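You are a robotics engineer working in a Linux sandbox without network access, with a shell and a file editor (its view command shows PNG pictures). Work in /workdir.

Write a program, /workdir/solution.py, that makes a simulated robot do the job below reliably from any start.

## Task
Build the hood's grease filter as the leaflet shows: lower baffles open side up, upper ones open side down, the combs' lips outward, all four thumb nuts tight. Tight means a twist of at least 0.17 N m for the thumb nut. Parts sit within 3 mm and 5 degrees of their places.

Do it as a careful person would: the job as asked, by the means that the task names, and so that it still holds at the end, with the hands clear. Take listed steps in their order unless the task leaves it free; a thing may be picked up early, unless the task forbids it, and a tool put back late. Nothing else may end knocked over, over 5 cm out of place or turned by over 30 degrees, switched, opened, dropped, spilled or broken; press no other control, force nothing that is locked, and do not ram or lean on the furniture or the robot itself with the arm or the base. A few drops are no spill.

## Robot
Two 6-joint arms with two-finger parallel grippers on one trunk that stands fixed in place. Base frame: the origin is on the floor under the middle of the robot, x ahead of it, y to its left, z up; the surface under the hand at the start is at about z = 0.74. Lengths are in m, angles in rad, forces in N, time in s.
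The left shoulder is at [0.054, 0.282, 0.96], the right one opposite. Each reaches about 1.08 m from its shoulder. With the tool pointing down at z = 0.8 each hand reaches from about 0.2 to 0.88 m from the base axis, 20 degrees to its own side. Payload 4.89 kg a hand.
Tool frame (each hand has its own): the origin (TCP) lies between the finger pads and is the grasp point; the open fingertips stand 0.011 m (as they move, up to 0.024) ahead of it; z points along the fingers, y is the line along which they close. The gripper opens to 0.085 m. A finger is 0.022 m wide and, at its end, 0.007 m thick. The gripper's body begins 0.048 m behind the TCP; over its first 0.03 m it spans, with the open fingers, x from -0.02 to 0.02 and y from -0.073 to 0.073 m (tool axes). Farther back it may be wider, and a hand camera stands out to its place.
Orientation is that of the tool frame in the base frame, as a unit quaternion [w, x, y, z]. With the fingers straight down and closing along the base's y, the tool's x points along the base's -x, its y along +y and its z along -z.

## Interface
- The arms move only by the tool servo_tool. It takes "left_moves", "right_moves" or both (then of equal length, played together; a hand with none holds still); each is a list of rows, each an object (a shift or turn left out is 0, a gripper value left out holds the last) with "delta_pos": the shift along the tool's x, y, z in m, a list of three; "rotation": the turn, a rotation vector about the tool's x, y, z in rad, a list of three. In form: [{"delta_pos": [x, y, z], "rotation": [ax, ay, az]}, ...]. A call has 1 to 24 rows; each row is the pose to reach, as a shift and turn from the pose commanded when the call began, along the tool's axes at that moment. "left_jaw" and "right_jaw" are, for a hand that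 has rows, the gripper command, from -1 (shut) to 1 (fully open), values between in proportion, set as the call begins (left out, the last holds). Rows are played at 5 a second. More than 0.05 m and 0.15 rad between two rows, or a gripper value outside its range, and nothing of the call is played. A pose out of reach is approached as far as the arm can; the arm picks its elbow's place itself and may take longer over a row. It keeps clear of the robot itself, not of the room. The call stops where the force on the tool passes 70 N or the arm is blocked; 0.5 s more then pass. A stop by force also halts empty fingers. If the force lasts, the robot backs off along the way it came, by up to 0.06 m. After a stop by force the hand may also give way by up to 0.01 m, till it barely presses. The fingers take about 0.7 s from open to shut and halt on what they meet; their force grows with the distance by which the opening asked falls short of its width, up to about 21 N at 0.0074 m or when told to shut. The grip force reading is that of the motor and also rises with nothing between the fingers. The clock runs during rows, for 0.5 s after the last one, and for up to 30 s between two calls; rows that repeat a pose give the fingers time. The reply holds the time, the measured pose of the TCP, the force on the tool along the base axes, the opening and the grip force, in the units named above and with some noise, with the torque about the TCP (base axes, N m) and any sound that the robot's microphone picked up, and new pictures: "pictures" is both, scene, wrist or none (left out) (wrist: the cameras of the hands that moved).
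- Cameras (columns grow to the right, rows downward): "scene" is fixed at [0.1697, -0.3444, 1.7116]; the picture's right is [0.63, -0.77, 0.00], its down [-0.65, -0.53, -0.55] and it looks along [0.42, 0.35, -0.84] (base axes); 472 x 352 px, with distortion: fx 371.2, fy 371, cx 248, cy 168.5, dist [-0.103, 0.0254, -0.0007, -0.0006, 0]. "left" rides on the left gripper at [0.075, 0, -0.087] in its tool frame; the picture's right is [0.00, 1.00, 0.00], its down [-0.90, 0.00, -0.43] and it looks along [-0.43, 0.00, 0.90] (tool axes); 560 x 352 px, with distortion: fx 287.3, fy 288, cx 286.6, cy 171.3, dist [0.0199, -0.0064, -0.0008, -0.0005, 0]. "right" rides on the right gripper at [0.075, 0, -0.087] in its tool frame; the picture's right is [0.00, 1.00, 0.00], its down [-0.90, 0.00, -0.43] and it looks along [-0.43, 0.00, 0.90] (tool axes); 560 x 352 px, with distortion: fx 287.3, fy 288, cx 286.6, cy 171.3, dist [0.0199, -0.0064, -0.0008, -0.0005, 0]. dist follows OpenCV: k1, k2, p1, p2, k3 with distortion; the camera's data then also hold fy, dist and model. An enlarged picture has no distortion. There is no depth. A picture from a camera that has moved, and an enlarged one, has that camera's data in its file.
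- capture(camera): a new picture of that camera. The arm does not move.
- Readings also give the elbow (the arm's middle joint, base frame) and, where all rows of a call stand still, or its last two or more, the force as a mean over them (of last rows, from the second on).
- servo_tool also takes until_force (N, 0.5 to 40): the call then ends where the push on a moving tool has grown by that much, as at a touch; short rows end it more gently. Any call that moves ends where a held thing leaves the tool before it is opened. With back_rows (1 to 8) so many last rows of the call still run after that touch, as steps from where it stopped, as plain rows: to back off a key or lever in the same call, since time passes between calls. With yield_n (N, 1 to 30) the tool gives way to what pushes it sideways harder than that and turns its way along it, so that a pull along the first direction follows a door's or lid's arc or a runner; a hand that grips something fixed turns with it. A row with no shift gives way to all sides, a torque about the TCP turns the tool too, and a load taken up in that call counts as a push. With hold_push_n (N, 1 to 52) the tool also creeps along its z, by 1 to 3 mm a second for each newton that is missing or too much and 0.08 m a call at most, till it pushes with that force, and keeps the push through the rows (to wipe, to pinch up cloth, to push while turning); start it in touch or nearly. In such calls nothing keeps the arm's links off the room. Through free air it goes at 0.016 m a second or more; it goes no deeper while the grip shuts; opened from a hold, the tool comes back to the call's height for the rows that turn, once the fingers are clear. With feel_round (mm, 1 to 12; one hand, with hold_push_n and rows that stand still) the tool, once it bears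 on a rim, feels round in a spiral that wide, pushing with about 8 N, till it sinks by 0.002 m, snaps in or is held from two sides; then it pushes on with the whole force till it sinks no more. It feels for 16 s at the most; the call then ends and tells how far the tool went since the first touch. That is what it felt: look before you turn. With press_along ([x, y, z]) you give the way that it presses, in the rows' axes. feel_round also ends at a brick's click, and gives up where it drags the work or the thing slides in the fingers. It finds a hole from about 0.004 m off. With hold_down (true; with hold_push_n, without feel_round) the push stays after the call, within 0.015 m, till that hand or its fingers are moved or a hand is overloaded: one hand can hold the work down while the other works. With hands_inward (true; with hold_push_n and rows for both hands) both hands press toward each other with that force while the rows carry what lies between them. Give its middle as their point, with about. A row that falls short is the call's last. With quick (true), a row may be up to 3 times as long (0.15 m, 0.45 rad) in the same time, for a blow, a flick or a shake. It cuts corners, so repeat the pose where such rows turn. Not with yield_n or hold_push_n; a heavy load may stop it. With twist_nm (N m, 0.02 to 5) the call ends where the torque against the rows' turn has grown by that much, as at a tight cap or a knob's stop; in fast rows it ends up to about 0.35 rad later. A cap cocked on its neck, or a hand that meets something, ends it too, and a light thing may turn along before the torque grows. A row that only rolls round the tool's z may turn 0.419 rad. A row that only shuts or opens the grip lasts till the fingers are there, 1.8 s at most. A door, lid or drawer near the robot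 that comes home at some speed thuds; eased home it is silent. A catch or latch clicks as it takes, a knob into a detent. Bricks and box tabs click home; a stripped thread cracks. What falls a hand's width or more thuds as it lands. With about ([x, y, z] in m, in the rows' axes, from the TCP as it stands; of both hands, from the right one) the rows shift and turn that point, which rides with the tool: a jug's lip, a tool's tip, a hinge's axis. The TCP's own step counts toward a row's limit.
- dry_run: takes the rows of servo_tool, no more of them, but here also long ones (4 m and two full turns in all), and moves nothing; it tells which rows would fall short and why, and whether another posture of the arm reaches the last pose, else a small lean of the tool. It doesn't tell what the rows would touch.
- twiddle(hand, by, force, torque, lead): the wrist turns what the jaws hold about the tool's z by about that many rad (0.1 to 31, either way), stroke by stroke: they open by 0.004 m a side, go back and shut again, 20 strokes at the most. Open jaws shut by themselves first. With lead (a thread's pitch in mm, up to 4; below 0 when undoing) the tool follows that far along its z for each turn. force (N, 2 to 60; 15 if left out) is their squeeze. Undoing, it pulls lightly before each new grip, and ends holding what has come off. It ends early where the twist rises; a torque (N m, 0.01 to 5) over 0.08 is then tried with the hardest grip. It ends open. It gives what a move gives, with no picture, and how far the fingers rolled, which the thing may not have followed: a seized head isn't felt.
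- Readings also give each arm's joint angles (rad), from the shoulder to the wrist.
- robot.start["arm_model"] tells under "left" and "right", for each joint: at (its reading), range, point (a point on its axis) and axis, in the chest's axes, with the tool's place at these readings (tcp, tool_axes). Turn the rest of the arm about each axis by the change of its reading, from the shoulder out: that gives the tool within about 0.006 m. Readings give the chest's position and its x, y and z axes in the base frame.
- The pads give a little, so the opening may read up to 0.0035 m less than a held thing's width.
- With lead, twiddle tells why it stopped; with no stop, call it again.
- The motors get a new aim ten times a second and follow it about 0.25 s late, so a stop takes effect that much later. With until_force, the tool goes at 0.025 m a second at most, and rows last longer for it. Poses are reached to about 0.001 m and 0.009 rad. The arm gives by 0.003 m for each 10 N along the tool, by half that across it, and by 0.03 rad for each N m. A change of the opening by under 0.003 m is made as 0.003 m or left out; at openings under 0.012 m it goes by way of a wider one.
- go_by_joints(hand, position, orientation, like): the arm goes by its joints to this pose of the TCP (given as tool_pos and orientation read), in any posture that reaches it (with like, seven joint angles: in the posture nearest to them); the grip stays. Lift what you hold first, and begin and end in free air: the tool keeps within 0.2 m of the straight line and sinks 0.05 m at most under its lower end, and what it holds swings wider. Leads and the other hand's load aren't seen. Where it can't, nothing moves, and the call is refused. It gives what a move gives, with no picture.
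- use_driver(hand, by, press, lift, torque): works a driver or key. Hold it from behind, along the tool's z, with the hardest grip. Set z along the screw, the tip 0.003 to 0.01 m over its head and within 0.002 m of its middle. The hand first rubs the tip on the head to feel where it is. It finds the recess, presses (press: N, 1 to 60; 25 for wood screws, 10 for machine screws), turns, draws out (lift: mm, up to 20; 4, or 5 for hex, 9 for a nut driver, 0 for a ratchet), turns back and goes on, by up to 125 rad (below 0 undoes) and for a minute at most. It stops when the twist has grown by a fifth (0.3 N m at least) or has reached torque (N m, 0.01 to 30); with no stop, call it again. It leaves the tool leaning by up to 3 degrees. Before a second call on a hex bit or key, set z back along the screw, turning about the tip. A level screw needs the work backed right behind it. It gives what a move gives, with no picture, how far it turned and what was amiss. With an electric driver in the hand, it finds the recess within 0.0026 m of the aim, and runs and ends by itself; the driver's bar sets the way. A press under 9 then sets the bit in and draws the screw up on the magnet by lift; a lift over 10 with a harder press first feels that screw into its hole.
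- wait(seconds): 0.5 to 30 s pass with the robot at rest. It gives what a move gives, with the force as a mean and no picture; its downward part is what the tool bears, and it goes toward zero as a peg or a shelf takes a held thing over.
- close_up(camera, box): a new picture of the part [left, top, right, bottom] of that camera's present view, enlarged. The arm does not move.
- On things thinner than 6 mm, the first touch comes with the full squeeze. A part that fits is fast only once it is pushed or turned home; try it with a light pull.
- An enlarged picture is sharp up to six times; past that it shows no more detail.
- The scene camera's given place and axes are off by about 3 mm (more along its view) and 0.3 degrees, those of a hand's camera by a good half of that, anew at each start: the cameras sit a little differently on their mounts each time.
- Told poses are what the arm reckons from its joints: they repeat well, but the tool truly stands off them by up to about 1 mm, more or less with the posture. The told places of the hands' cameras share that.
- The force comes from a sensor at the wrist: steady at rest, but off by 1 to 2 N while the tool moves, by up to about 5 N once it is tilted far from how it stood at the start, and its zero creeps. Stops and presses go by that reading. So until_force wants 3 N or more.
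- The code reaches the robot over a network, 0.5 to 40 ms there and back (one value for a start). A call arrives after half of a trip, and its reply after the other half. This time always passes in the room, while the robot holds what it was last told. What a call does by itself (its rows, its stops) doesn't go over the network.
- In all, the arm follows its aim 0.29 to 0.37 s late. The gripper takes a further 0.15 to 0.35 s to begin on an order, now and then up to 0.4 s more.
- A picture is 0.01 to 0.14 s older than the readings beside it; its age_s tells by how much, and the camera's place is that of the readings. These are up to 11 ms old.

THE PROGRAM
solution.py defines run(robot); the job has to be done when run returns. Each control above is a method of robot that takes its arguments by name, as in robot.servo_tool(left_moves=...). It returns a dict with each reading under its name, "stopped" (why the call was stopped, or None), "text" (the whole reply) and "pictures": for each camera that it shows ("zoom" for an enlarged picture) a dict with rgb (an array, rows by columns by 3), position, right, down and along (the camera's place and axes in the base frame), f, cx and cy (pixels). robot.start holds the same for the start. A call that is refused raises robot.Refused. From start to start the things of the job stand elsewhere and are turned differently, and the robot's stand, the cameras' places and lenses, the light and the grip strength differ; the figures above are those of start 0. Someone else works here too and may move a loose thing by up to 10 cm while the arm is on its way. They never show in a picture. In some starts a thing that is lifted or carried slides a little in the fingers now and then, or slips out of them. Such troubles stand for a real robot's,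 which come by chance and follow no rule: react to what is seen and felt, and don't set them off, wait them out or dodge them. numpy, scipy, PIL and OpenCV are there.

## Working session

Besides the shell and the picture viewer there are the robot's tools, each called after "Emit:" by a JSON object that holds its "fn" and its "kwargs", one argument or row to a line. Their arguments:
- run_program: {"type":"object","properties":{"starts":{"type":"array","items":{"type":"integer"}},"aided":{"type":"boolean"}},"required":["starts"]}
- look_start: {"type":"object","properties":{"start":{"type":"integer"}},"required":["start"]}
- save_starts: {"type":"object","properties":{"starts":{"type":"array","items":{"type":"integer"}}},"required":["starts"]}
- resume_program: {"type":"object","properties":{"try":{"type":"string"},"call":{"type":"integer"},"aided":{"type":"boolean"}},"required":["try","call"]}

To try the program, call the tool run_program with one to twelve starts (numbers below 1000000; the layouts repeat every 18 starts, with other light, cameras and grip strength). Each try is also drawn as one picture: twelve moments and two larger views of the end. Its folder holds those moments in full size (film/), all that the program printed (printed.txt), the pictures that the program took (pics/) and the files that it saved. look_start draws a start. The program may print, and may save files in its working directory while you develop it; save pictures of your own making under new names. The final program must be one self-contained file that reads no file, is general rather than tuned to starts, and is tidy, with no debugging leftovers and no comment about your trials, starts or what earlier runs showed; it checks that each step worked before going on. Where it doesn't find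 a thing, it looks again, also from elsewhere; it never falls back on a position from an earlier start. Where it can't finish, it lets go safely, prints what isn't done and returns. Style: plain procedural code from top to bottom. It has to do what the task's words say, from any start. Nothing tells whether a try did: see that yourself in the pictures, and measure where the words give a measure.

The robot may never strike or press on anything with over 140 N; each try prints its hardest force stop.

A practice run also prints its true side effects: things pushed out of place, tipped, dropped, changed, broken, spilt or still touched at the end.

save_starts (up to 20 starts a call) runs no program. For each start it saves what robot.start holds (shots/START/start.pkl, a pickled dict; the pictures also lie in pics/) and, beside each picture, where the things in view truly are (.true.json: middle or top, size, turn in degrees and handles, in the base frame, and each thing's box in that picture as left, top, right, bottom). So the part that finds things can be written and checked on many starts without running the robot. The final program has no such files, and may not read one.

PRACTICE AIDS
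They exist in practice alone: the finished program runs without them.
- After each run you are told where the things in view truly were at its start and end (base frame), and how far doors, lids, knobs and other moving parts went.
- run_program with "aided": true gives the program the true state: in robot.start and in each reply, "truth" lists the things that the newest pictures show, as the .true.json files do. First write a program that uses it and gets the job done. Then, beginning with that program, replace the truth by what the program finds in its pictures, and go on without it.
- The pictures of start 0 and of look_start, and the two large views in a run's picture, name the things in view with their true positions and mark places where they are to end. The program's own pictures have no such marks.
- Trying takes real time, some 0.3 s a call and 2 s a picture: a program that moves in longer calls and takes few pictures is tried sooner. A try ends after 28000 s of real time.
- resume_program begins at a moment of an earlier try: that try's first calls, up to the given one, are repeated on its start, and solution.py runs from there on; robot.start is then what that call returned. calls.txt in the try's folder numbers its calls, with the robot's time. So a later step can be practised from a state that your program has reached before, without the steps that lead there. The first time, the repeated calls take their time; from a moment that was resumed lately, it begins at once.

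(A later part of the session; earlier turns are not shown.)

```bash
cd /workdir; ls; wc -l src/*.py; cat mk.sh; cat cfg.py; cat inj.py; cat lim.py; cat res.py
```

```text
cfg.py
dev.py
dev_v1.py
devlib.py
dims.py
dims2.py
e1.pkl
e2.pkl
ed.py
ex1.py
ex2.py
ex3.py
ex4.py
ex5.py
ex6.py
ex7.py
ex8.py
frame0.pkl
inj.py
lay.py
lg.sh
lib.py
lim.py
meas.py
mins.py
mk.sh
mont.py
o1.txt
o2.txt
o_017_start1.pkl
o_017_start8.pkl
pics
pm.py
res.py
resume_state.txt
runs
sh.py
shots
solution.py
src
src_v1
src_v2
start0
sv.py
t_asm.py
t_baf.py
t_col.py
t_col2.py
t_ends.py
t_fall.py
t_find.py
t_fit.py
t_h.py
t_nest.py
t_nut.py
t_plan.py
t_show.py
t_spot.py
t_strange.py
t_survey.py
t_tab.py
t_wrong.py
vis0.py
  189 src/a_shapes.py
  177 src/b_vision.py
  242 src/c_fit.py
  151 src/d_move.py
  205 src/e_find.py
  469 src/f_job.py
 1433 total
#!/bin/sh
cd /workdir; cat src/*.py $@ > solution.py; python3 -c "import ast;ast.parse(open('solution.py').read())" && wc -l solution.py
SEED=1; LIMIT=99; P_DROP={'lower baffle':0.15,'comb':0.5,'upper baffle':0.35,'rail':0.5,'handle':0.5,'nut':0.3}

# ---- injected drops (development only)
_lu=line_up
def line_up(job,hand,seat):
    if 'rng' not in _L: _L['rng']=np.random.default_rng(int(job['frame'][0,3]*1e6)+SEED); _L['dropped']=-1
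    rng=_L['rng']; kind,held=job['held'][hand]
    if _L['dropped']!=len(job['placed']) and rng.random()<P_DROP[kind]:
        _L['dropped']=len(job['placed'])
        over=raised(job["frame"]@seat,STUD_TIP+0.02-seat[2,3])@inv(held)
        poses=[hand_pose(job,hand)]
        for g in route(job,hand,overlook(job,hand,over))+[over]: poses+=line(poses[-1],g,0.04)
        k=max(1,int(rng.uniform(0.25,1)*len(poses))-2)
        if k>1: play(job,hand,poses[1:k][-23:])
        tw=shift(roll=rng.normal()*0.07,pitch=rng.normal()*0.07)
        rows=[p@tw if i else p for i,p in enumerate(poses[k:k+3])]
        rows=[hand_pose(job,hand)]+rows
        rows=sum([line(a,b,0.045) for a,b in zip(rows,rows[1:])],[])
        play(job,hand,rows+rows[-1:],GRIPS[kind][0]+0.012)
        print('INJ drop',kind,'#%d'%_L['n'],_s(inv(job['frame'])@hand_pose(job,hand)@held))
        set_jaw(job,hand,0); released(job,hand)
        raise Trouble('injected')
    return _lu(job,hand,seat)
_un=undone
def undone(job): return _un(job) if len(job['placed'])<LIMIT else []

_un=undone
def undone(job): return _un(job) if len(job['placed'])<LIMIT else []
# res.py run:call [run:call ...] [extra.py]
import sys,pickle,base64,os
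R={}
for a in sys.argv[1:]:
    if a.endswith('.py'): continue
    run,n=a.split(':'); n=int(n)
    st,now,rec=pickle.load(open(f'runs/{run}/states.pkl','rb'))[n]
    R[now['t']]=(n,base64.b64encode(st).decode(),now,rec)
open('resume_state.txt','w').write(f'\nRESUME={R!r}\n')
os.system('./mk.sh resume_state.txt dev.py '+' '.join(a for a in sys.argv[1:] if a.endswith('.py')))
```

```bash
cd /workdir; cat src/a_shapes.py src/b_vision.py
```

```text
"""Build the grease filter: lower baffles, combs, upper baffles, rails, handles, thumb nuts.

Parts are spotted by colour in the hand cameras and then located by fitting their edges.
Poses are 4x4 matrices. A part's x runs along its length and its z up from its underside.
Shapes are written in mm; everything else is in m, rad and N.
"""
import re

import cv2
import numpy as np
from numpy.linalg import inv, norm
from scipy.spatial import ConvexHull, cKDTree
from scipy.spatial.transform import Rotation

TABLE = 0.74
HANDS = ("left", "right")


class Trouble(Exception):
    """A step did not work; the text says what was seen or felt."""


# ---------------------------------------------------------------- poses

def rigid(rotation, position):
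    pose = np.eye(4)
    pose[:3, :3], pose[:3, 3] = rotation, position
    return pose


def shift(x=0.0, y=0.0, z=0.0, roll=0.0, pitch=0.0, yaw=0.0):
    return rigid(Rotation.from_euler("xyz", [roll, pitch, yaw]).as_matrix(), [x, y, z])


def apply(pose, points):
    return np.asarray(points) @ pose[:3, :3].T + pose[:3, 3]


def as_vector(pose):
    return np.r_[pose[:3, 3], Rotation.from_matrix(pose[:3, :3]).as_rotvec()]


def as_pose(vector):
    return rigid(Rotation.from_rotvec(vector[3:]).as_matrix(), vector[:3])


def heading(pose):
    return np.arctan2(pose[1, 0], pose[0, 0])


def angles(pose):
    return Rotation.from_matrix(pose[:3, :3]).as_euler("xyz")


def level(pose):
    return shift(*pose[:3, 3], yaw=heading(pose))


def raised(pose, by):
    return shift(z=by) @ pose


def upright(pose):
    return pose[2, 2] > 0.95


# The tool pointing down, with its camera on the -x side. Poses of a hand are given without it.
DOWN = shift(pitch=np.pi)
HALF_TURN = shift(yaw=np.pi)


def tip_depth(opening):
    """How far the fingertips stand ahead of the TCP; the fingers swing on parallel links."""
    return np.sqrt(0.0575 ** 2 - (opening / 2 - 0.0055) ** 2) - 0.033


# ---------------------------------------------------------------- shapes

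def prism(outline, low, high, axis):
    return np.array([np.insert(np.array(outline, float), axis, end, axis=1) for end in (low, high)]) / 1000


def box(x0, x1, y0, y1, z0, z1):
    return prism([(x0, y0), (x1, y0), (x1, y1), (x0, y1)], z0, z1, 2)


def tooth(x, y0, y1, foot, top):
    return prism([(x - 7, foot), (x + 7, foot), (x + 7, top - 4.5), (x + 4.3, top), (x - 4.3, top),
                  (x - 7, top - 4.5)], y0, y1, 1)


def mirrored(solids, axis):
    return solids + [solid * np.where(np.arange(3) == axis, -1, 1) for solid in solids]


def column(x, y, radius, low, high):
    turn = np.arange(6) * np.pi / 3
    return prism(np.c_[x + radius * np.cos(turn), y + radius * np.sin(turn)], low, high, 2)


def faces_of(solids):
    """Each convex solid as eight planes; a point is inside where it lies behind all of them."""
    faces = np.tile([0.0, 0.0, 0.0, -1.0], (len(solids), 8, 1))
    for planes, solid in zip(faces, solids):
        found = np.unique(ConvexHull(solid.reshape(-1, 3)).equations.round(6), axis=0)
        planes[:len(found)] = found
    return faces


def heights_over(faces, points):
    return points @ faces[..., :3].transpose(0, 2, 1) + faces[:, None, :, 3]


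def shape_of(solids, rings=(), posts=()):
    """Points along the edges of the solids, round level rings, and up the outlines of round posts."""
    points, ways = [np.zeros((0, 3))], [np.zeros((0, 3))]
    for low, high in solids:
        for i in range(len(low)):
            for a, b in ((low[i], low[i - 1]), (high[i], high[i - 1]), (low[i], high[i])):
                length = norm(b - a)
                count = int(length / (0.0019 if length < 0.04 else 0.005))
                points.append(a + np.outer((np.arange(count) + 0.5) / max(count, 1), b - a))
                ways.append(np.tile((b - a) / length, (count, 1)))
    points, ways = np.vstack(points), np.vstack(ways)
    faces = faces_of(list(solids) + [column(*post) for post in posts])
    across = np.cross(ways, [0.31, 0.53, 0.79])
    across /= norm(across, axis=1)[:, None]
    buried = np.zeros(len(points), int)
    for turn in np.arange(16) * np.pi / 8:
        near = points + 0.0002 * (np.cos(turn) * across + np.sin(turn) * np.cross(ways, across))
        buried += (heights_over(faces, near) < 0).all(2).any(0)
    true_edge = (buried != 8) & (buried != 16)
    rows = [np.c_[points, ways, np.zeros(len(points))][true_edge]]
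    for x, y, radius, z in rings:
        turn = np.linspace(0, 2 * np.pi, 24 if radius < 6 else 45, endpoint=False)
        rows.append([((x + radius * np.cos(t)) / 1000, (y + radius * np.sin(t)) / 1000, z / 1000,
                      -np.sin(t), np.cos(t), 0, 0) for t in turn])
    for x, y, radius, low, high in posts:
        rows.append([(x / 1000, y / 1000, z / 1000, 0, 0, 1, side * radius / 1000)
                     for z in np.arange(low + 1, high, 2) for side in (-1, 1)])
    rows = np.vstack(rows)
    return {"points": rows[:, :3], "ways": rows[:, 3:6], "bulge": rows[:, 6], "faces": faces}


STUDS = [(122, 78), (-122, -78), (122, -78), (-122, 78)]
FRAME_SIDE = ([box(-136, 136, 66.3, 89, 0, 2.5),
               prism([(89, 0), (92.5, 0), (92.5, 17.8), (90.7, 17.8), (89, 12.5)], -136, 136, 0)]
              + [tooth(x, 72, 89, 2.5, 11) for x in range(-115, 116, 46)]
              + mirrored([box(116, 133, 68, 89, 2.5, 18.5)], 0))
FRAME_END = [box(110, 133, -66.3, 66.3, 0, 2.5), box(133, 136, -89, 89, 0, 17)]
BAFFLE_WALLS = mirrored([box(-88, 88, 13.5, 15, 0, 16)], 1)
SHAPES = {
    "frame": shape_of(mirrored(FRAME_SIDE, 1) + mirrored(FRAME_END, 0),
                      [(x, y, 2.05, 61) for x, y in STUDS], [(x, y, 3, 18.5, 59) for x, y in STUDS]),
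    "lower baffle": shape_of([box(-88, 88, -13.5, 13.5, 0, 1.5)] + BAFFLE_WALLS),
    "upper baffle": shape_of([box(-88, 88, -13.5, 13.5, 14.5, 16)] + BAFFLE_WALLS),
    "comb": shape_of([box(-133, 133, -11, 11, 0, 4),
                      prism([(11, 0), (14.6, 0), (14.6, 14.8), (12.8, 14.8), (11, 9)], -133, 133, 0)]
                     + [tooth(x, -11, 11, 4, 12.2) for x in range(-92, 93, 46)]
                     + mirrored([box(107.3, 115, -11, 11, 4, 20), box(129.2, 133, -11, 11, 4, 20)], 0),
                     [(x, 0, 4, 4) for x in (-122, 122)]),
    "rail": shape_of([box(-134, 134, -11, 11, 0, 8)], [(x, 0, 4, 8) for x in (-122, 122)]),
    "handle": shape_of([box(-89, 89, -11, 11, 0, 3.8),
                        prism([(-7, 26), (7, 26), (7, 36.2), (5.2, 38), (-5.2, 38), (-7, 36.2)], -39.5, 39.5, 0)],
                       [(x, 0, 4, 3.8) for x in (-78, 78)], [(x, 0, 4, 3.8, 26) for x in (-28, 28)]),
    "nut": shape_of([], [(0, 0, 3.1, 16), (0, 0, 11.85, 16), (0, 0, 11.85, 5), (0, 0, 7, 0), (0, 0, 3.1, 0)],
                    [(0, 0, 12.05, 5, 16), (0, 0, 7, 0, 5)]),
}
# The two kinds of baffle are the same part; this turns the one into the other.
FLIP = shift(z=0.016, roll=np.pi)


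def joined(things):
    """One shape for several things, each given as its kind and pose."""
    return {"points": np.vstack([apply(pose, SHAPES[kind]["points"]) for kind, pose in things]),
            "ways": np.vstack([SHAPES[kind]["ways"] @ pose[:3, :3].T for kind, pose in things]),
            "bulge": np.concatenate([SHAPES[kind]["bulge"] for kind, _ in things]),
            "faces": np.vstack([SHAPES[kind]["faces"] @ inv(pose) for kind, pose in things])}


def gripper_faces(opening):
    """A hull of the gripper in the tool's frame: fingertips, fingers, their links and the body."""
    w, tip = opening * 500, tip_depth(opening) * 1000
    finger = [box(-11.5, 11.5, w, w + 7.5, tip - 30, tip + 0.5), box(-11.5, 11.5, w, w + 12, tip - 30, tip - 5),
              box(-14, 14, w, w + 19, tip - 45, tip - 17), box(-21, 21, w, w + 35, -50, tip - 36)]
    return faces_of(mirrored(finger, 1) + [box(-22, 22, -75, 75, -80, -47)])


WRIST_FACES = faces_of([box(20, 105, -30, 30, -125, -68), box(-45, 45, -45, 45, -250, -78)])


# ---------------------------------------------------------------- pictures

def view_of(picture, mount, hand_pose, opening):
    axes = Rotation.from_matrix(np.c_[picture["right"], picture["down"], picture["along"]]).as_matrix()
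    rgb = picture["rgb"].astype(np.float32)
    tone = cv2.GaussianBlur(np.sqrt(rgb * 255), (0, 0), 0.7)
    faint = max(2.5, 2.2 * float(np.median(norm(np.diff(tone, axis=1), axis=2))))
    dx, dy = (cv2.Sobel(tone, cv2.CV_32F, *order) / 8 for order in ((1, 0), (0, 1)))
    xx, xy, yy = (dx * dx).sum(2), (dx * dy).sum(2), (dy * dy).sum(2)
    normal = np.arctan2(2 * xy, xx - yy) / 2
    strength = np.sqrt((xx + yy + np.hypot(xx - yy, 2 * xy)) / 2)
    slopes = [(16 * strength * part(normal)).astype(np.int16) for part in (np.cos, np.sin)]
    return {"camera": rigid(axes, picture["position"]) @ mount, "dist": picture.get("dist", [0] * 5),
            "focal": np.array([picture["f"], picture.get("fy", picture["f"])]),
            "centre": np.array([picture["cx"], picture["cy"]]),
            "rgb": rgb, "tone": tone, "faint": faint, "normal": normal,
            "edges": cv2.Canny(*slopes, 16 * faint, 24 * faint, L2gradient=True) > 0, "distances": None,
            "hand": hand_pose, "gripper": gripper_faces(opening), "holds": []}


def pixels(view, points, pose=np.eye(4)):
    """Where the points of a thing at this pose lie in the picture."""
    points = apply(inv(view["camera"]) @ pose, points)
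    depth = np.maximum(points[..., 2], 0.001)
    x, y = points[..., 0] / depth, points[..., 1] / depth
    k1, k2, p1, p2 = view["dist"][:4]
    r = np.minimum(x * x + y * y, 2.5)
    gain = 1 + k1 * r + k2 * r * r
    bent = x * gain + 2 * p1 * x * y + p2 * (r + 2 * x * x), y * gain + p1 * (r + 2 * y * y) + 2 * p2 * x * y
    return np.stack(bent, -1) * view["focal"] + view["centre"]


def sample(image, where, method=cv2.INTER_LINEAR):
    where = where.astype(np.float32)
    return cv2.remap(image, where[..., 0], where[..., 1], method, borderMode=cv2.BORDER_REPLICATE)


def hidden(faces, pose, points, eye, margin):
    """Which points the solids at this pose, grown by the margin, hide from the eye."""
    back = inv(pose)
    near = heights_over(faces, apply(back, points)) - margin
    far = heights_over(faces, apply(back, eye[None])) - margin
    with np.errstate(divide="ignore", invalid="ignore"):
        crossing = near / (near - far)
    enter = np.where((near > 0) & (far <= 0), crossing, 0).max(2)
    leave = np.where((near <= 0) & (far > 0), crossing, 1).min(2)
    return ((enter < leave) & ~((near > 0) & (far > 0)).any(2)).any(0)


def in_sight(view, points):
    where = pixels(view, points)
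    inside = ((where > 4) & (where < np.array(view["rgb"].shape[1::-1]) - 5)).all(1)
    inside[inside] = ~hidden(view["gripper"], view["hand"] @ DOWN, points[inside], view["camera"][:3, 3], 0.001)
    return inside


# ---------------------------------------------------------------- spotting by colour

GRID = 0.002
# For each kind: its colour, the height at which that shows, and the half length and width of the patch.
PATCHES = {
    "frame": ("grey", 0.010, 0.136, 0.0925),
    "lower baffle": ("metal", 0.016, 0.088, 0.015),
    "upper baffle": ("metal", 0.020, 0.088, 0.015),
    "comb": ("black", 0.027, 0.133, 0.013),
    "rail": ("metal", 0.023, 0.134, 0.011),
    "handle": ("red", 0.041, 0.040, 0.008),
    "nut": ("brass", 0.021, 0.012, 0.012),
}


def ramp(value, zero, one):
    return np.clip((value - zero) / (one - zero), 0, 1)


def colour_map(view, colour):
    """How much each pixel has this colour, judged against the wood of the bench in the same picture."""
    red, green, blue = np.moveaxis(np.log(cv2.GaussianBlur(view["rgb"], (0, 0), 0.8) + 12), 2, 0)
    lit = green >= np.median(green) - 0.3
    wood = lit & (red - blue >= np.percentile((red - blue)[lit], 35))
    redder, yellower, lighter = (tint - np.percentile(tint[wood], 35) for tint in (red - green, green - blue, green))
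    glare = ramp(lighter, 0.15, 0.3) * ramp(yellower, 0.1, 0.02)
    metal = np.maximum(ramp(redder + yellower, -0.08, -0.18) * ramp(lighter, -0.8, -0.45), glare)
    black = ramp(redder + yellower, 0.1, -0.1) * ramp(lighter, -0.25, -0.5)
    brass = ramp(yellower + 1.2 * np.maximum(lighter, 0), 0.25, 0.45) * ramp(redder, 0.45, 0.3)
    return {"metal": metal, "black": black, "grey": np.maximum(metal, black), "brass": np.maximum(brass, 0.6 * glare),
            "red": ramp(redder, 0.25, 0.5) * ramp(yellower, 0.2, 0.05)}[colour]


def plan_view(views, images, height, middle, size, unseen=0.4):
    """The views' images as seen from straight above at this height over the bench, and the place of each cell."""
    steps = (np.arange(size) - (size - 1) / 2) * GRID
    cells = np.stack(np.broadcast_arrays(middle[0] + steps[None], middle[1] + steps[:, None], TABLE + height), -1)
    total, weights = np.zeros((2, size, size), np.float32)
    for view, image in zip(views, images):
        coarse = cells[1::3, 1::3]
        seen = in_sight(view, coarse.reshape(-1, 3)).reshape(coarse.shape[:2]).astype(np.float32)
        seen = cv2.resize(cv2.erode(seen, np.ones((3, 3))), (size, size))
        ray = cells - view["camera"][:3, 3]
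        weight = seen * (ray[..., 2] / norm(ray, axis=2)) ** 12
        total += weight * sample(image, pixels(view, cells))
        weights += weight
    return np.where(weights > 1e-6, total / (weights + 1e-9), unseen).astype(np.float32), cells


def patch_mean(image, x, y, half_x, half_y):
    """At each cell, the image's mean over a rectangle whose middle lies at (x, y) from that cell."""
    mean = cv2.blur(image, (2 * round(half_x / GRID) + 1, 2 * round(half_y / GRID) + 1))
    return np.roll(mean, (-round(y / GRID), -round(x / GRID)), (0, 1))


def colour_score(image, kind):
    """High where a patch of the kind's size has its colour and the ground round it has not."""
    _, _, length, width = PATCHES[kind]
    if kind == "frame":
        bands = [patch_mean(image, 0, s * (width - 0.012), length, 0.010) for s in (-1, 1)]
        bands += [patch_mean(image, s * (length - 0.012), 0, 0.010, width) for s in (-1, 1)]
    else:
        bands = [patch_mean(image, s * length * 2 / 3, 0, length / 3 - 0.001, width - 0.002) for s in (-1, 0, 1)]
    sides = [patch_mean(image, 0, s * (width + 0.005), length, 0.003) for s in (-1, 1)]
    ends = [patch_mean(image, s * (length + 0.007), 0, 0.005, width) for s in (-1, 1)]
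    return (np.min(bands, 0) + np.mean(bands, 0)) / 2 - 0.4 * sum(sides) - 0.3 * sum(ends)


def line_score(image, kind):
    """High where lines of the kind's length run within its width."""
    _, _, length, width = PATCHES[kind]
    lines = patch_mean(image, 0, 0, length, 0) ** 2
    return np.sqrt(np.abs(patch_mean(lines, 0, 0, 0, width + 0.002) + patch_mean(lines, 0, 0, 0, width + 0.008)))


def covers(kind, pose, points, margin):
    """Which points lie over or under the thing, or within the margin of it."""
    half = np.abs(SHAPES[kind]["points"][:, :2]).max(0)
    return (np.abs(apply(inv(level(pose)), points)[..., :2]) < half + margin).all(-1)


def best_patches(image, cells, score_of, kind, radius, count, taken=()):
    """Up to count scores and rough poses within the radius, best first; the taken places are passed over."""
    size = len(image)
    best, best_turn = np.full((size, size), -1.0, np.float32), np.zeros((size, size))
    for degrees in range(0, 1 if kind == "nut" else 180, 3):
        turn = cv2.getRotationMatrix2D(((size - 1) / 2, (size - 1) / 2), degrees, 1)
        score = score_of(cv2.warpAffine(image, turn, (size, size)), kind).astype(np.float32)
        score = cv2.warpAffine(score, turn, (size, size), flags=cv2.INTER_LINEAR | cv2.WARP_INVERSE_MAP)
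        best_turn[score > best] = np.radians(degrees)
        best = np.maximum(best, score)
    best[norm(cells - cells.mean((0, 1)), axis=2) > radius] = -1
    for other, pose in taken:
        best[covers(other, pose, cells, 0.005)] = -1
    found = []
    while len(found) < count and best.max() > 0.2:
        cell = np.unravel_index(best.argmax(), best.shape)
        pose = shift(*cells[cell], yaw=best_turn[cell])
        found.append((float(best[cell]), pose))
        best[covers(kind, pose, cells, 0.01)] = -1
    return found


def spot(views, kind, middle, radius, count, taken=()):
    """Patches of the kind's colour and size on the bench."""
    colour, height, length, _ = PATCHES[kind]
    size = 6 * int((radius + length + 0.03) / GRID / 3)
    image, cells = plan_view(views, [colour_map(view, colour) for view in views], height, middle, size)
    return best_patches(image, cells, colour_score, kind, radius, count, taken)


def spot_edges(views, kind, middle, radius):
    """Bundles of edges in the kind's colour, on the bench or on top of other things."""
    colour, _, length, _ = PATCHES[kind]
    size = 6 * int((radius + length + 0.03) / GRID / 3)
    images = [5 * cv2.blur(view["edges"] * cv2.dilate(colour_map(view, colour), np.ones((5, 5))), (5, 5))
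              for view in views]
    return [patch for height in (0.012, 0.028, 0.044, 0.06)
            for patch in best_patches(*plan_view(views, images, height, middle, size, 0), line_score, kind, radius, 2)]
```

```bash
cd /workdir; cat src/c_fit.py src/d_move.py
```

```text
# ---------------------------------------------------------------- fitting edges

DIRECTIONS = 12


def edge_distances(view, where, normals):
    """For points in the picture, the distance to the nearest edge that runs their way."""
    if view["distances"] is None:
        others = [~view["edges"] | (np.cos(2 * (view["normal"] - normal)) < 0.83)
                  for normal in np.arange(DIRECTIONS) * np.pi / DIRECTIONS]
        view["distances"] = np.array([cv2.distanceTransform(other.astype(np.uint8), cv2.DIST_L2, 3).clip(0, 250)
                                      for other in others], np.float16)
    way = np.rint(np.arctan2(normals[:, 1], normals[:, 0]) * DIRECTIONS / np.pi).astype(int) % DIRECTIONS
    cells = np.rint(where).astype(int).clip(0, np.array(view["edges"].shape[::-1]) - 1)
    return view["distances"][way, cells[..., 1], cells[..., 0]].astype(np.float32)


def outline(view, shape, pose, others=()):
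    """The points of a shape that show in the view, in its own frame, and the edges' normals in the picture."""
    eye = view["camera"][:3, 3]
    own_eye = apply(inv(pose), eye)
    aside = np.cross(shape["ways"], own_eye - shape["points"])
    points = shape["points"] + shape["bulge"][:, None] * aside / norm(aside, axis=1)[:, None]
    seen = np.flatnonzero(in_sight(view, apply(pose, points)))
    seen = seen[~hidden(shape["faces"], np.eye(4), points[seen], own_eye, -0.0001)]
    for other, other_pose in [*others, *view["holds"]]:
        seen = seen[~hidden(SHAPES[other]["faces"], other_pose, apply(pose, points[seen]), eye, 0.001)]
    points, ways = points[seen], shape["ways"][seen]
    along = pixels(view, points + 0.0001 * ways, pose) - pixels(view, points, pose)
    length = norm(along, axis=1)
    broadside = length * norm(points - own_eye, axis=1) > 0.00003 * view["focal"][0]
    return points[broadside], (along[:, ::-1] * (-1, 1) / (length[:, None] + 1e-9))[broadside]


def outlines_in(views, shape, pose, others=()):
    outlines = [(view, *outline(view, shape, pose, others)) for view in views]
    return [entry for entry in outlines if len(entry[1]) > 10]


def unexplained(view, things):
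    """The view less the edges that these things account for."""
    edges = view["edges"].copy()
    for _, points, normals in outlines_in([view], joined(things), np.eye(4)):
        cells, where = np.argwhere(edges)[:, ::-1], pixels(view, points)
        apart, nearest = cKDTree(where).query(cells, 10)
        across = np.abs(((cells[:, None] - where[nearest]) * normals[nearest]).sum(2))
        turn = np.arctan2(normals[:, 1], normals[:, 0])[nearest] - view["normal"][edges][:, None]
        edges[view["edges"]] = ~((apart < 6) & (across < 2) & (np.cos(2 * turn) > 0.6)).any(1)
    return dict(view, edges=edges, distances=None)


def edge_share(views, shape, pose, others=(), unseen=0.0):
    """The share of the shape's edges that lie on those left in the views."""
    hits = [edge_distances(view, pixels(view, points, pose), normals) < 1.5
            for view, points, normals in outlines_in(views, shape, pose, others)]
    return np.concatenate(hits).mean() if hits else unseen


def ends_share(views, shape, pose, others=()):
    """The same for the crosswise edges of a long part's worse end: only they tell a shift along it."""
    shares = []
    for side in (-1, 1):
        across = (np.abs(shape["ways"][:, 1]) > 0.9) & (side * shape["points"][:, 0] > 0)
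        end = dict(shape, **{key: shape[key][across] for key in ("points", "ways", "bulge")})
        shares.append(edge_share(views, end, pose, others, unseen=None))
    return min((share for share in shares if share is not None), default=0.0)


def colour_share(views, kind, pose):
    """The share of a part's middle line that has its colour."""
    colour, _, length, _ = PATCHES[kind]
    spine = apply(middle_of(kind, pose), np.outer(np.linspace(-length, length, 21), (0.9, 0, 0)))
    return np.mean([sample(colour_map(view, colour), pixels(view, spine[None])) for view in views])


def edge_offsets(view, where, normals, reach):
    """How far along its normal the picture's edge lies from each point, and how clear that edge is."""
    steps = np.arange(-reach - 1.5, reach + 1.51, 0.5)
    lines = where[:, None] + steps[:, None] * normals[:, None]
    along = (normals[:, ::-1] * (-1, 1))[:, None]
    profile = sum(sample(view["tone"], lines + side * along, cv2.INTER_CUBIC) for side in (-1, 0, 1)) / 3
    slope = norm(profile[:, 2:] - profile[:, :-2], axis=2)
    before, here, after = slope[:, :-2], slope[:, 1:-1], slope[:, 2:]
    peaks = (here > before) & (here >= after) & (here > view["faint"])
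    merit = peaks * np.sqrt(np.minimum(here, 40)) * np.exp(-0.5 * (steps[2:-2] / (0.6 * reach)) ** 2)
    best = np.arange(len(where)), merit.argmax(1)
    offsets = steps[2:-2][best[1]] + 0.25 * (before - after)[best] / ((before - 2 * here + after)[best] - 1e-6)
    return np.where(peaks[best], offsets, reach), peaks[best] * np.minimum(here[best] / (4 * view["faint"]), 1)


def refine(views, shape, pose, guess, spread, others=(), mount_spread=()):
    """Pull the shape onto the edges near it; the guess and its spread hold what the edges leave open.

    Returns the pose, the share of its edges that the pictures bear out, and a correction of the camera's mount.
    """
    spread = np.r_[spread, mount_spread]
    state = np.r_[as_vector(inv(guess) @ pose), np.zeros(len(mount_spread))]

    def poses_of(state):
        return guess @ as_pose(state[:6]), as_pose(state[6:]) if mount_spread else np.eye(4)

    def project(view, points, state):
        pose, mount = poses_of(state)
        return pixels(dict(view, camera=view["camera"] @ mount), points, pose)

    support = 0.0
    for reach in ((6, 5, 4, 3) if mount_spread else ()) + (3, 2, 2, 1.5):
        if reach >= 3:
            outlines = outlines_in(views, shape, poses_of(state)[0], others)
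        if not outlines:
            return pose, 0.0, np.eye(4)
        slopes, offsets, weights = [], [], []
        for view, points, normals in outlines:
            where = project(view, points, state)
            offset, clear = edge_offsets(view, where, normals, reach)
            slopes.append(np.transpose([((project(view, points, state + step) - where) * normals).sum(1) / 1e-5
                                        for step in np.eye(len(state)) * 1e-5]) * spread)
            offsets.append(offset)
            weights.append(clear)
        slopes, offsets, weights = np.vstack(slopes), np.concatenate(offsets), np.concatenate(weights)
        change = np.zeros(len(state))
        for _ in range(4):
            trust = weights / (1 + ((offsets - slopes @ change) / (0.3 * reach)) ** 2)
            change = np.linalg.solve(slopes.T * trust @ slopes + np.eye(len(state)),
                                     slopes.T @ (trust * offsets) - state / spread)
        state = state + change * spread
        support = float(np.mean(np.sqrt(weights) * np.exp(-0.5 * ((offsets - slopes @ change) / 0.7) ** 2)))
    pose, mount = poses_of(state)
    return pose, support, mount


def locate(views, shape, guess, spread, others=()):
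    """Search round the guess for the pose whose edges lie best on the pictures'; returns it and its support."""
    random = np.random.default_rng(0)
    spread = np.array(spread)
    outlines = outlines_in(views, shape, guess, others)
    if not outlines:
        return guess, 0.0
    thinning = 1 + sum(len(points) for _, points, _ in outlines) // 350
    tries = random.normal(size=(1200, 6)) * np.linspace(0, 1.2, 1200)[:, None]
    for width in (4, 3, 2.4, 1.9, 1.5, 1.2, 1.0):
        steps = tries * spread
        turns = Rotation.from_rotvec(steps[:, 3:]).as_matrix()
        distances = []
        for view, points, normals in outlines:
            moved = points[::thinning] @ turns.transpose(0, 2, 1) + steps[:, None, :3]
            distances.append(edge_distances(view, pixels(view, moved, guess), normals[::thinning]))
        merit = (1 / (1 + (np.hstack(distances) / width) ** 2)).mean(1) - 0.002 * (tries ** 2).sum(1)
        best = tries[np.argsort(-merit)[:40]]
        a, b, c = best[random.integers(40, size=(3, 400))]
        tries = np.vstack([best, a + 0.3 * (b - c) + random.normal(size=(400, 6)) * 0.02 * width ** 2])
    return refine(views, shape, guess @ as_pose(best[0] * spread), guess, spread, others)[:2]


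# How far a guess may be off: along x, y and z, then about them.
LYING = (0.004, 0.004, 0.005, 0.04, 0.04, 0.03)
FALLEN = (0.008, 0.006, 0.007, 0.2, 0.1, 0.1)
ROLLED = (0.004, 0.004, 0.004, 0.1, 0.1, 0.001)
ALONG = (0.04, 0.0005, 0.0005, 0.004, 0.004, 0.004)
SLID = (0.004, 0.004, 0.0015, 0.001, 0.001, 0.015)
GRIPPED = (0.004, 0.0005, 0.002, 0.008, 0.04, 0.004)
SEATED = (0.001, 0.001, 0.001, 0.01, 0.01, 0.01)
# The height of each kind's middle over its underside; of a handle, that of its red bar.
MIDDLES = {"lower baffle": 0.008, "upper baffle": 0.008, "comb": 0.007, "rail": 0.004, "handle": 0.032, "nut": 0.0105}


def middle_of(kind, pose):
    return pose @ shift(z=MIDDLES[kind])


def streaks(view, middle):
    """The clearest lengthwise edge within a baffle's outline: its back has none, its inside has."""
    x, y = np.meshgrid(np.linspace(-0.08, 0.08, 40), np.linspace(-0.0115, 0.0115, 13))
    points = apply(middle, np.dstack([x, y, np.full_like(x, 0.008)]))
    tone = sample(view["tone"], pixels(view, points))
    eye = apply(inv(middle), view["camera"][:3, 3])
    facing = eye[2] > abs(eye[1])
    return facing * np.median(norm(np.diff(tone, axis=0), axis=2) * in_sight(view, points[6]), axis=1).max()


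def edge_length(view, shape, pose):
    """How much of the shape's edges shows, counting those that fall on each other once."""
    points, normals = outline(view, shape, pose)
    where = pixels(view, points, pose)
    apart = where[:, None] - where
    return (1 / ((np.abs((apart * normals).sum(2)) < 1) & (norm(apart, axis=2) < 9)).sum(0)).sum()


def best_fit(views, shape, fits):
    """Of several fits, the one that explains most."""
    return max(fits, key=lambda fit: (fit[1] - 0.4) * (
        sum(edge_length(view, shape, fit[0]) for view in views) if fit[1] > 0.4 else 1))


def fit_turned(views, kind, middle, turns, spread):
    """The best fit of a part whose middle lies about here and that is turned in one of these ways."""
    down = shift(z=-MIDDLES[kind])
    fit = best_fit(views, SHAPES[kind], [locate(views, SHAPES[kind], middle @ turn @ down, spread) for turn in turns])
    if kind != "nut" and fit[1] > 0.4 and ends_share(views, SHAPES[kind], fit[0]) < 0.5:
        slid = locate(views, SHAPES[kind], fit[0], ALONG)[0]
        fit = best_fit(views, SHAPES[kind], [fit, locate(views, SHAPES[kind], slid, SEATED)])
    return fit


def fit_lying(views, kind, guess):
    """Fit a part that lies about level. A baffle may prove to lie the other way up."""
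    middle = middle_of(kind, guess)
    if kind == "nut":
        return fit_fallen(views, kind, guess)
    roll, pitch, yaw = angles(middle)
    lean = np.arctan(np.tan(roll)) if "baffle" in kind and abs(np.cos(roll)) > 0.6 else 0
    middle = shift(*middle[:3, 3], lean, pitch, yaw)
    turns = [np.eye(4), shift(y=0.0036, yaw=np.pi)] if kind == "comb" else [np.eye(4)]
    if "baffle" in kind:
        back = fit_turned(views, "upper baffle", middle, turns, LYING)[0]
        is_open = max(streaks(view, middle_of(kind, back)) for view in views) > 8
        roll = 0 if is_open == (kind == "lower baffle") else np.pi
        turns = [shift(roll=roll + more) for more in (0, -0.4, 0.4)]
    return fit_turned(views, kind, middle, turns, LYING)


def fit_fallen(views, kind, guess):
    """Fit a part that may lie in any way."""
    middle = middle_of(kind, guess)
    if kind == "nut":
        leans = [(0, 0), (np.pi, 0)] + [(tilt, turn * np.pi / 4) for tilt in (0.76, np.pi / 2) for turn in range(8)]
        return fit_turned(views, kind, shift(*middle[:3, 3]), [shift(pitch=p, yaw=y) for p, y in leans], ROLLED)
    rolls = np.arange(-1, 3 if kind == "rail" else 7) * np.pi / 4
    turns = [shift(roll=roll, yaw=yaw) for roll in rolls for yaw in ((0, np.pi) if kind == "comb" else (0,))]
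    return fit_turned(views, kind, shift(*middle[:3, 3], 0, *angles(middle)[1:]), turns, FALLEN)


def fit_anyhow(views, kind, guess):
    """The most thorough fit. A baffle's web looks alike from both sides, so its walls are tried both ways."""
    fallen = best_fit(views, SHAPES[kind], [fit_fallen(views, kind, raised(guess, by)) for by in (0, 0.012)])
    if "baffle" in kind and abs(fallen[0][2, 2]) > 0.7:
        fits = [fit_lying(views, kind, fallen[0] @ shift(z=z)) for z in (0, -0.0145, 0.0145)]
    else:
        fits = [fallen, fit_lying(views, kind, fallen[0])]
    return best_fit(views, SHAPES[kind], fits + [fit_lying(views, kind, guess)])


# ---------------------------------------------------------------- moving

WIDE = 0.085
REACH = 0.89
WRIST_TURN = 2.2
# Fingers that shut further than this hold nothing.
EMPTY = 0.0007


def noted(job, reply):
    job["now"].update(reply)
    return reply


def hand_pose(job, hand):
    w, x, y, z = job["now"][hand + "_orientation"]
    return rigid(Rotation.from_quat([x, y, z, w]).as_matrix(), job["now"][hand + "_tool_pos"]) @ DOWN


def opening(job, hand):
    return job["now"][hand + "_grip_width"]


def other_hand(hand):
    return HANDS[hand == "left"]


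def side_of(hand):
    return 1 if hand == "left" else -1


def stretch(job, hand, pose):
    """How far the pose lies from the arm's upright axis."""
    return norm(pose[:2, 3] - job["bases"][hand])


def drawn_in(job, hand, pose, limit):
    """The pose, moved toward the arm's base as far as it lies beyond the limit."""
    distance = stretch(job, hand, pose)
    return shift(*(job["bases"][hand] - pose[:2, 3]) * max(0, 1 - limit / distance)) @ pose


def released(job, hand):
    """Note that the hand no longer holds its part, and where that was last; returns its kind."""
    kind, held = job["held"].pop(hand)
    job["last"] = hand_pose(job, hand) @ held
    return kind


def play(job, hand, poses, gap=None, **options):
    """One call through these poses of the hand; returns why it stopped, if it did."""
    back = inv(hand_pose(job, hand) @ DOWN)
    steps = [as_vector(back @ pose @ DOWN).tolist() for pose in poses]
    options[hand + "_moves"] = [{"delta_pos": step[:3], "rotation": step[3:]} for step in steps]
    if gap is not None:
        options[hand + "_jaw"] = float(np.clip(2 * gap / WIDE - 1, -1, 1))
    stopped = noted(job, job["robot"].servo_tool(**options))["stopped"]
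    if hand in job["held"] and gap is None and ("left the tool" in (stopped or "") or opening(job, hand) < EMPTY):
        raise Trouble(f"the {released(job, hand)} slipped out of the {hand} hand")
    return stopped


def line(start, end, step):
    """Poses from start to end. The wrist never turns through the backward heading, where its joint ends."""
    lean = inv(level(start)) @ start
    lean_change = as_vector(inv(lean) @ inv(level(end)) @ end)
    way, turn = end[:3, 3] - start[:3, 3], heading(end) - heading(start)
    count = max(1, int(np.ceil(max(norm(way) / step, (abs(turn) + norm(lean_change)) / 0.14))))
    return [shift(*(start[:3, 3] + part * way), yaw=heading(start) + part * turn) @ lean @ as_pose(part * lean_change)
            for part in np.arange(1, count + 1) / count]


def glide(job, hand, goals, step, gap=None, **options):
    """Move through the goals on straight lines and come to rest; returns why it stopped, if it did."""
    poses = [hand_pose(job, hand)]
    for goal in goals:
        poses += line(poses[-1], goal, step)
    for first in range(1, len(poses), 23):
        rows = poses[first:first + 23]
        stopped = play(job, hand, rows + rows[-1:], gap, **options)
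        if stopped:
            return stopped
    return None


def move(job, hand, *goals, step=0.04, gap=None):
    stopped = glide(job, hand, goals, step, gap)
    if stopped:
        raise Trouble(f"the {hand} arm {stopped}")


def lower(job, hand, goal, force=5, step=0.003):
    """Go to the goal or to a touch before it; returns how far above the goal the hand ended."""
    glide(job, hand, [goal], step, until_force=force)
    return hand_pose(job, hand)[2, 3] - goal[2, 3]


def rise(job, hand, by=0.05):
    move(job, hand, raised(hand_pose(job, hand), by), step=0.02)


def set_jaw(job, hand, gap):
    play(job, hand, [hand_pose(job, hand)] * 4, gap)


def settle_at(job, hand, goal):
    """Work off the arm's small stopping error."""
    for _ in range(4):
        error = as_vector(inv(hand_pose(job, hand)) @ goal)
        if norm(error[:2]) < 0.0003 and abs(error[2]) < 0.0007 and norm(error[3:]) < 0.003:
            break
        move(job, hand, goal)


def route(job, hand, goal):
    """Straight up till the fingers and what they hold clear the filter, across, and straight down to the goal."""
    start = hand_pose(job, hand)
    height = TABLE + 0.14
    if hand in job["held"]:
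        kind, held = job["held"][hand]
        tallest = 0.085 if any(other == "handle" for other, _ in job["placed"]) else 0.061
        height = TABLE + tallest + 0.02 - apply(held, SHAPES[kind]["points"])[:, 2].min()
    if norm(goal[:2, 3] - start[:2, 3]) < 0.02 and abs(heading(goal) - heading(start)) < 0.1:
        return [goal] if goal[2, 3] > start[2, 3] - 0.005 else [raised(goal, start[2, 3] - goal[2, 3]), goal]
    return [raised(start, max(0, height - start[2, 3])), raised(goal, max(0, height - goal[2, 3])), goal]


def park(job, hand):
    home = shift(0.42, 0.52 * side_of(hand), TABLE + 0.34)
    if norm(hand_pose(job, hand) - home) > 0.03:
        move(job, hand, *route(job, hand, home))


def travel(job, hand, goal, gap=None):
    park(job, other_hand(hand))
    move(job, hand, *route(job, hand, goal), gap=gap)


def take_view(job, hand):
    picture = job["robot"].capture(camera=hand)["pictures"][hand]
    return view_of(picture, job["mount"][hand], hand_pose(job, hand), opening(job, hand))


def view_from(job, hand, point, height, yaw=0.0, lean=0.0):
    """A picture from this height over the point, which then shows a little above the picture's middle."""
    camera = shift(*point, yaw=yaw) @ shift(-height * np.tan(0.24 - lean), 0, height, pitch=lean)
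    pose = drawn_in(job, hand, camera @ shift(0.075, 0, -0.087), REACH - 0.03)
    travel(job, hand, raised(pose, max(0, TABLE + 0.12 - pose[2, 3])), WIDE)
    return take_view(job, hand)
```

```bash
cd /workdir; cat src/e_find.py
```

```text
# ---------------------------------------------------------------- finding the things

# The leaflet's steps in their order, with each part's place in the frame.
PLACES = {
    "lower baffle": [shift(x, 0, 0.0025, yaw=np.pi / 2) for x in (-0.092, -0.046, 0, 0.046, 0.092)],
    "comb": [turn @ shift(0, 0.078, 0.0185) for turn in (np.eye(4), HALF_TURN)],
    "upper baffle": [shift(x, 0, 0.0225, yaw=np.pi / 2) for x in (-0.069, -0.023, 0.023, 0.069)],
    "rail": [shift(0, y, 0.0385) for y in (-0.078, 0.078)],
    "handle": [shift(x, 0, 0.0465, yaw=np.pi / 2) for x in (-0.122, 0.122)],
    "nut": [shift(x / 1000, y / 1000, 0.0503) for x, y in STUDS],
}
BENCH_MIDDLE, BENCH_RADIUS = np.array([0.62, 0.13]), 0.75
GOOD_FIT = 0.45


def assembly(job, frame=np.eye(4)):
    """The frame at this pose and the parts that are in it."""
    return [("frame", frame)] + [(kind, frame @ PLACES[kind][number]) for kind, number in job["placed"]]


def known(job):
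    return assembly(job, job["frame"]) + job["loose"]


def known_points(job):
    return joined(known(job))["points"]


def free_places(job, kind):
    return [number for number in range(len(PLACES[kind])) if (kind, number) not in job["placed"]]


def missing(job, kind):
    return len(free_places(job, kind)) - sum(other == kind for other, _ in job["loose"])


def nearer_hand(job, pose):
    return min(HANDS, key=lambda hand: stretch(job, hand, pose))


def crosswise(pose):
    """The hand's heading at which the thing lies across its camera's picture."""
    return np.arctan(np.tan(heading(pose) + np.pi / 2))


def wander(job):
    """A small shift of the viewpoints, a new one for each search."""
    job["searches"] += 1
    return 0.03 * np.array([np.cos(2.4 * job["searches"]), np.sin(2.4 * job["searches"])])


def survey(job):
    """Each hand's pictures of its half of the bench."""
    rows, (ahead, aside) = (0.46, 0.62, 0.78), wander(job)
    return {hand: [view_from(job, hand, (x + ahead, y + aside, TABLE), 0.42, lean=0.2)
                   for y, xs in ((outer, rows), (inner, rows[::-1])) for x in xs]
            for hand, outer, inner in (("right", -0.4, -0.1), ("left", 0.56, 0.2))}


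def look_round(job, pose):
    """Three pictures of the surroundings of a place."""
    middle = pose[:2, 3] + wander(job) / 2
    return [view_from(job, nearer_hand(job, pose), (*(middle + offset), TABLE), 0.34, lean=0.2)
            for offset in ((-0.06, 0), (0.07, -0.08), (0.07, 0.08))]


def close_view(job, hand, kind, pose, lean):
    yaw = 0 if kind == "nut" else crosswise(pose)
    return view_from(job, hand, middle_of(kind, pose)[:3, 3], 0.19, yaw, lean)


def best_views(views, kind, pose, count):
    """The views that show most of the thing, most nearly from above."""
    points = apply(pose, SHAPES[kind]["points"][::7])
    return sorted(views, key=lambda view: -in_sight(view, points).mean()
                  / norm(view["camera"][:3, 3] - pose[:3, 3]))[:count]


def fit_frame(job, views, guess, spread=SLID):
    """Fit the filter as a whole, then the frame alone, since its parts have some play."""
    things = assembly(job)
    pose, support = locate(views, joined(things), level(raised(guess, TABLE - guess[2, 3])), spread)
    parts = [(kind, pose @ place) for kind, place in things[1:]]
    return level(refine(views, SHAPES["frame"], pose, pose, [0.0005] * 5 + [0.003], parts)[0]), support


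def see_frame(job, views):
    """Bring the frame's pose up to date; a faint fit will do where it bears out the pose known so far."""
    pose, support = fit_frame(job, views, job["frame"])
    if support < GOOD_FIT - 0.1 * (norm((pose - job["frame"])[:2, 3]) < 0.0025):
        raise Trouble("the frame does not show where it was")
    job["frame"] = pose


def find_frame(job, views):
    """Search the views for the frame; returns whether it was found. Its ends are alike and keep their names."""
    guesses = [pose if np.cos(heading(pose) - heading(job["frame"])) > 0 else pose @ HALF_TURN
               for _, pose in spot(views, "frame", BENCH_MIDDLE, BENCH_RADIUS, 3)]
    fits = [fit_frame(job, best_views(views, "frame", guess, 2), guess, (0.005, 0.005, 0.002, 0.004, 0.004, 0.03))
            for guess in guesses + [job["frame"]]]
    pose, support = max(fits, key=lambda fit: fit[1])
    if support > GOOD_FIT:
        job["frame"] = pose
    return support > GOOD_FIT


def calibrate(job, hand, views):
    """Find how the hand's camera truly sits, from pictures of the frame taken from several sides."""
    point = drawn_in(job, hand, job["frame"], 0.78)[:3, 3]
    close = [view_from(job, hand, point, 0.26, yaw, lean) for yaw, lean in ((-1.5, 0), (0, -0.3), (0, 0.5), (1.5, 0))]
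    guess = fit_frame(job, close, job["frame"])[0]
    guess[2, 3] = TABLE
    pose, support, mount = refine(views + close, SHAPES["frame"], guess, guess,
                                  (0.004, 0.004, 0.0003, 0.0005, 0.0005, 0.015), (), [0.002] * 3 + [0.004] * 3)
    if support < GOOD_FIT:
        raise Trouble(f"the {hand} camera's pictures of the frame do not agree")
    job["frame"], job["mount"][hand] = level(pose), job["mount"][hand] @ mount
    for view in views:
        view["camera"] = view["camera"] @ mount


def take_stock(job, views, middle=BENCH_MIDDLE, radius=BENCH_RADIUS):
    """Add to the list of loose parts those that are missing from it and lie in the open in these views."""
    for kinds in (["comb"], ["handle"], ["rail"], ["lower baffle", "upper baffle"], ["nut"]):
        count, fits = sum(missing(job, kind) for kind in kinds), []
        for score, pose in spot(views, kinds[0], middle, radius, count + 4, known(job)) if count else []:
            pose[2, 3] = TABLE + (0.014 if kinds[0] in ("comb", "rail") else 0.006)
            pose, support = fit_lying(best_views(views, kinds[0], pose, 3), kinds[0], pose)
            fits.append((score + 2 * support, pose))
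        for merit, pose in sorted(fits, key=lambda fit: -fit[0]):
            ways = [(kind, pose @ turn) for kind, turn in zip(kinds, (np.eye(4), FLIP)) if missing(job, kind)]
            if merit > 1.5 and ways and all(norm(pose[:2, 3] - point) > 0.01 for point in job["mirages"]):
                job["loose"].append(max(ways, key=lambda way: way[1][2, 2]))


def bare_places(views):
    """Places on the bare bench between the arms that have room for any part, the handiest first."""
    middle = np.array([0.42, 0.03])
    images = [np.max([colour_map(view, colour) for colour in ("grey", "red", "brass")], 0) for view in views]
    image, cells = plan_view(views, images, 0, middle, 360)
    clutter = patch_mean(cv2.erode(image, np.ones((5, 5))), 0, 0, 0.07, 0.17)
    cells = cells[90:270:10, 90:270:10].reshape(-1, 3)
    cost = clutter[90:270:10, 90:270:10].ravel() + 0.1 * norm(cells[:, :2] - middle, axis=1)
    return cells[np.argsort(cost)[:60]]


def get_bearings(job):
    views = survey(job)
    if not find_frame(job, views["left"] + views["right"]):
        raise Trouble("the frame was not found")
    for hand in HANDS:
        calibrate(job, hand, views[hand])
    take_stock(job, views["left"] + views["right"])
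    job["bare"] = bare_places(views["left"] + views["right"])


def search_bench(job):
    views = sum(survey(job).values(), [])
    find_frame(job, views)
    job["loose"] = []
    take_stock(job, views)


def credit(job, views, kind, pose, support):
    """How well a fit stands up: a real part has edges of its own, has its colour and rests on something."""
    coloured = colour_share(views, kind, pose) > 0.5
    points = apply(pose, SHAPES[kind]["points"])
    low, gap = points[:, 2].min() - TABLE, cKDTree(known_points(job)).query(points)[0].min()
    rests = low > -0.004 and (low < 0.018 or gap < 0.012)
    return support + edge_share(views, SHAPES[kind], pose) - 0.3 * (not coloured) - 0.3 * (not rests)


def look_closely(job, kind, pose):
    """A fresh fit of a loose part from close by, or None if there is no such part."""
    hand = nearer_hand(job, pose)
    views = [unexplained(close_view(job, hand, kind, pose, lean), known(job)) for lean in (-0.4, 0)]
    fit = fit_lying(views, kind, pose)
    if fit[1] < 0.6 or not upright(fit[0]):
        views.append(unexplained(close_view(job, hand, kind, pose, 0.6), known(job)))
        fit = fit_anyhow(views, kind, pose)
    return fit[0] if fit[1] > GOOD_FIT and credit(job, views, kind, *fit) > 0.9 else None


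def search_near(job, kind, place, views):
    """Bring the list of loose parts near a place up to date, and look there for a fallen part of this kind."""
    loose, job["loose"] = job["loose"], []
    for other, pose in loose:
        support = 1
        if norm(pose[:2, 3] - place[:2, 3]) < 0.2:
            pose, support = locate(views, SHAPES[other], pose, LYING)
        if support > GOOD_FIT:
            job["loose"].append((other, pose))
    take_stock(job, views, place[:2, 3], 0.22)
    if missing(job, kind):
        views = [unexplained(view, known(job)) for view in views]
        fits = [fit_fallen(views, kind, pose @ shift(z=-MIDDLES[kind]))
                for _, pose in spot_edges(views, kind, place[:2, 3], 0.2)]
        merits = [(credit(job, views, kind, *fit), fit[0]) for fit in fits]
        for merit, pose in sorted(merits, key=lambda entry: -entry[0])[:2]:
            pose = look_closely(job, kind, pose) if merit > 0.55 else None
            if pose is not None:
                job["loose"].append((kind, pose))
                return
```

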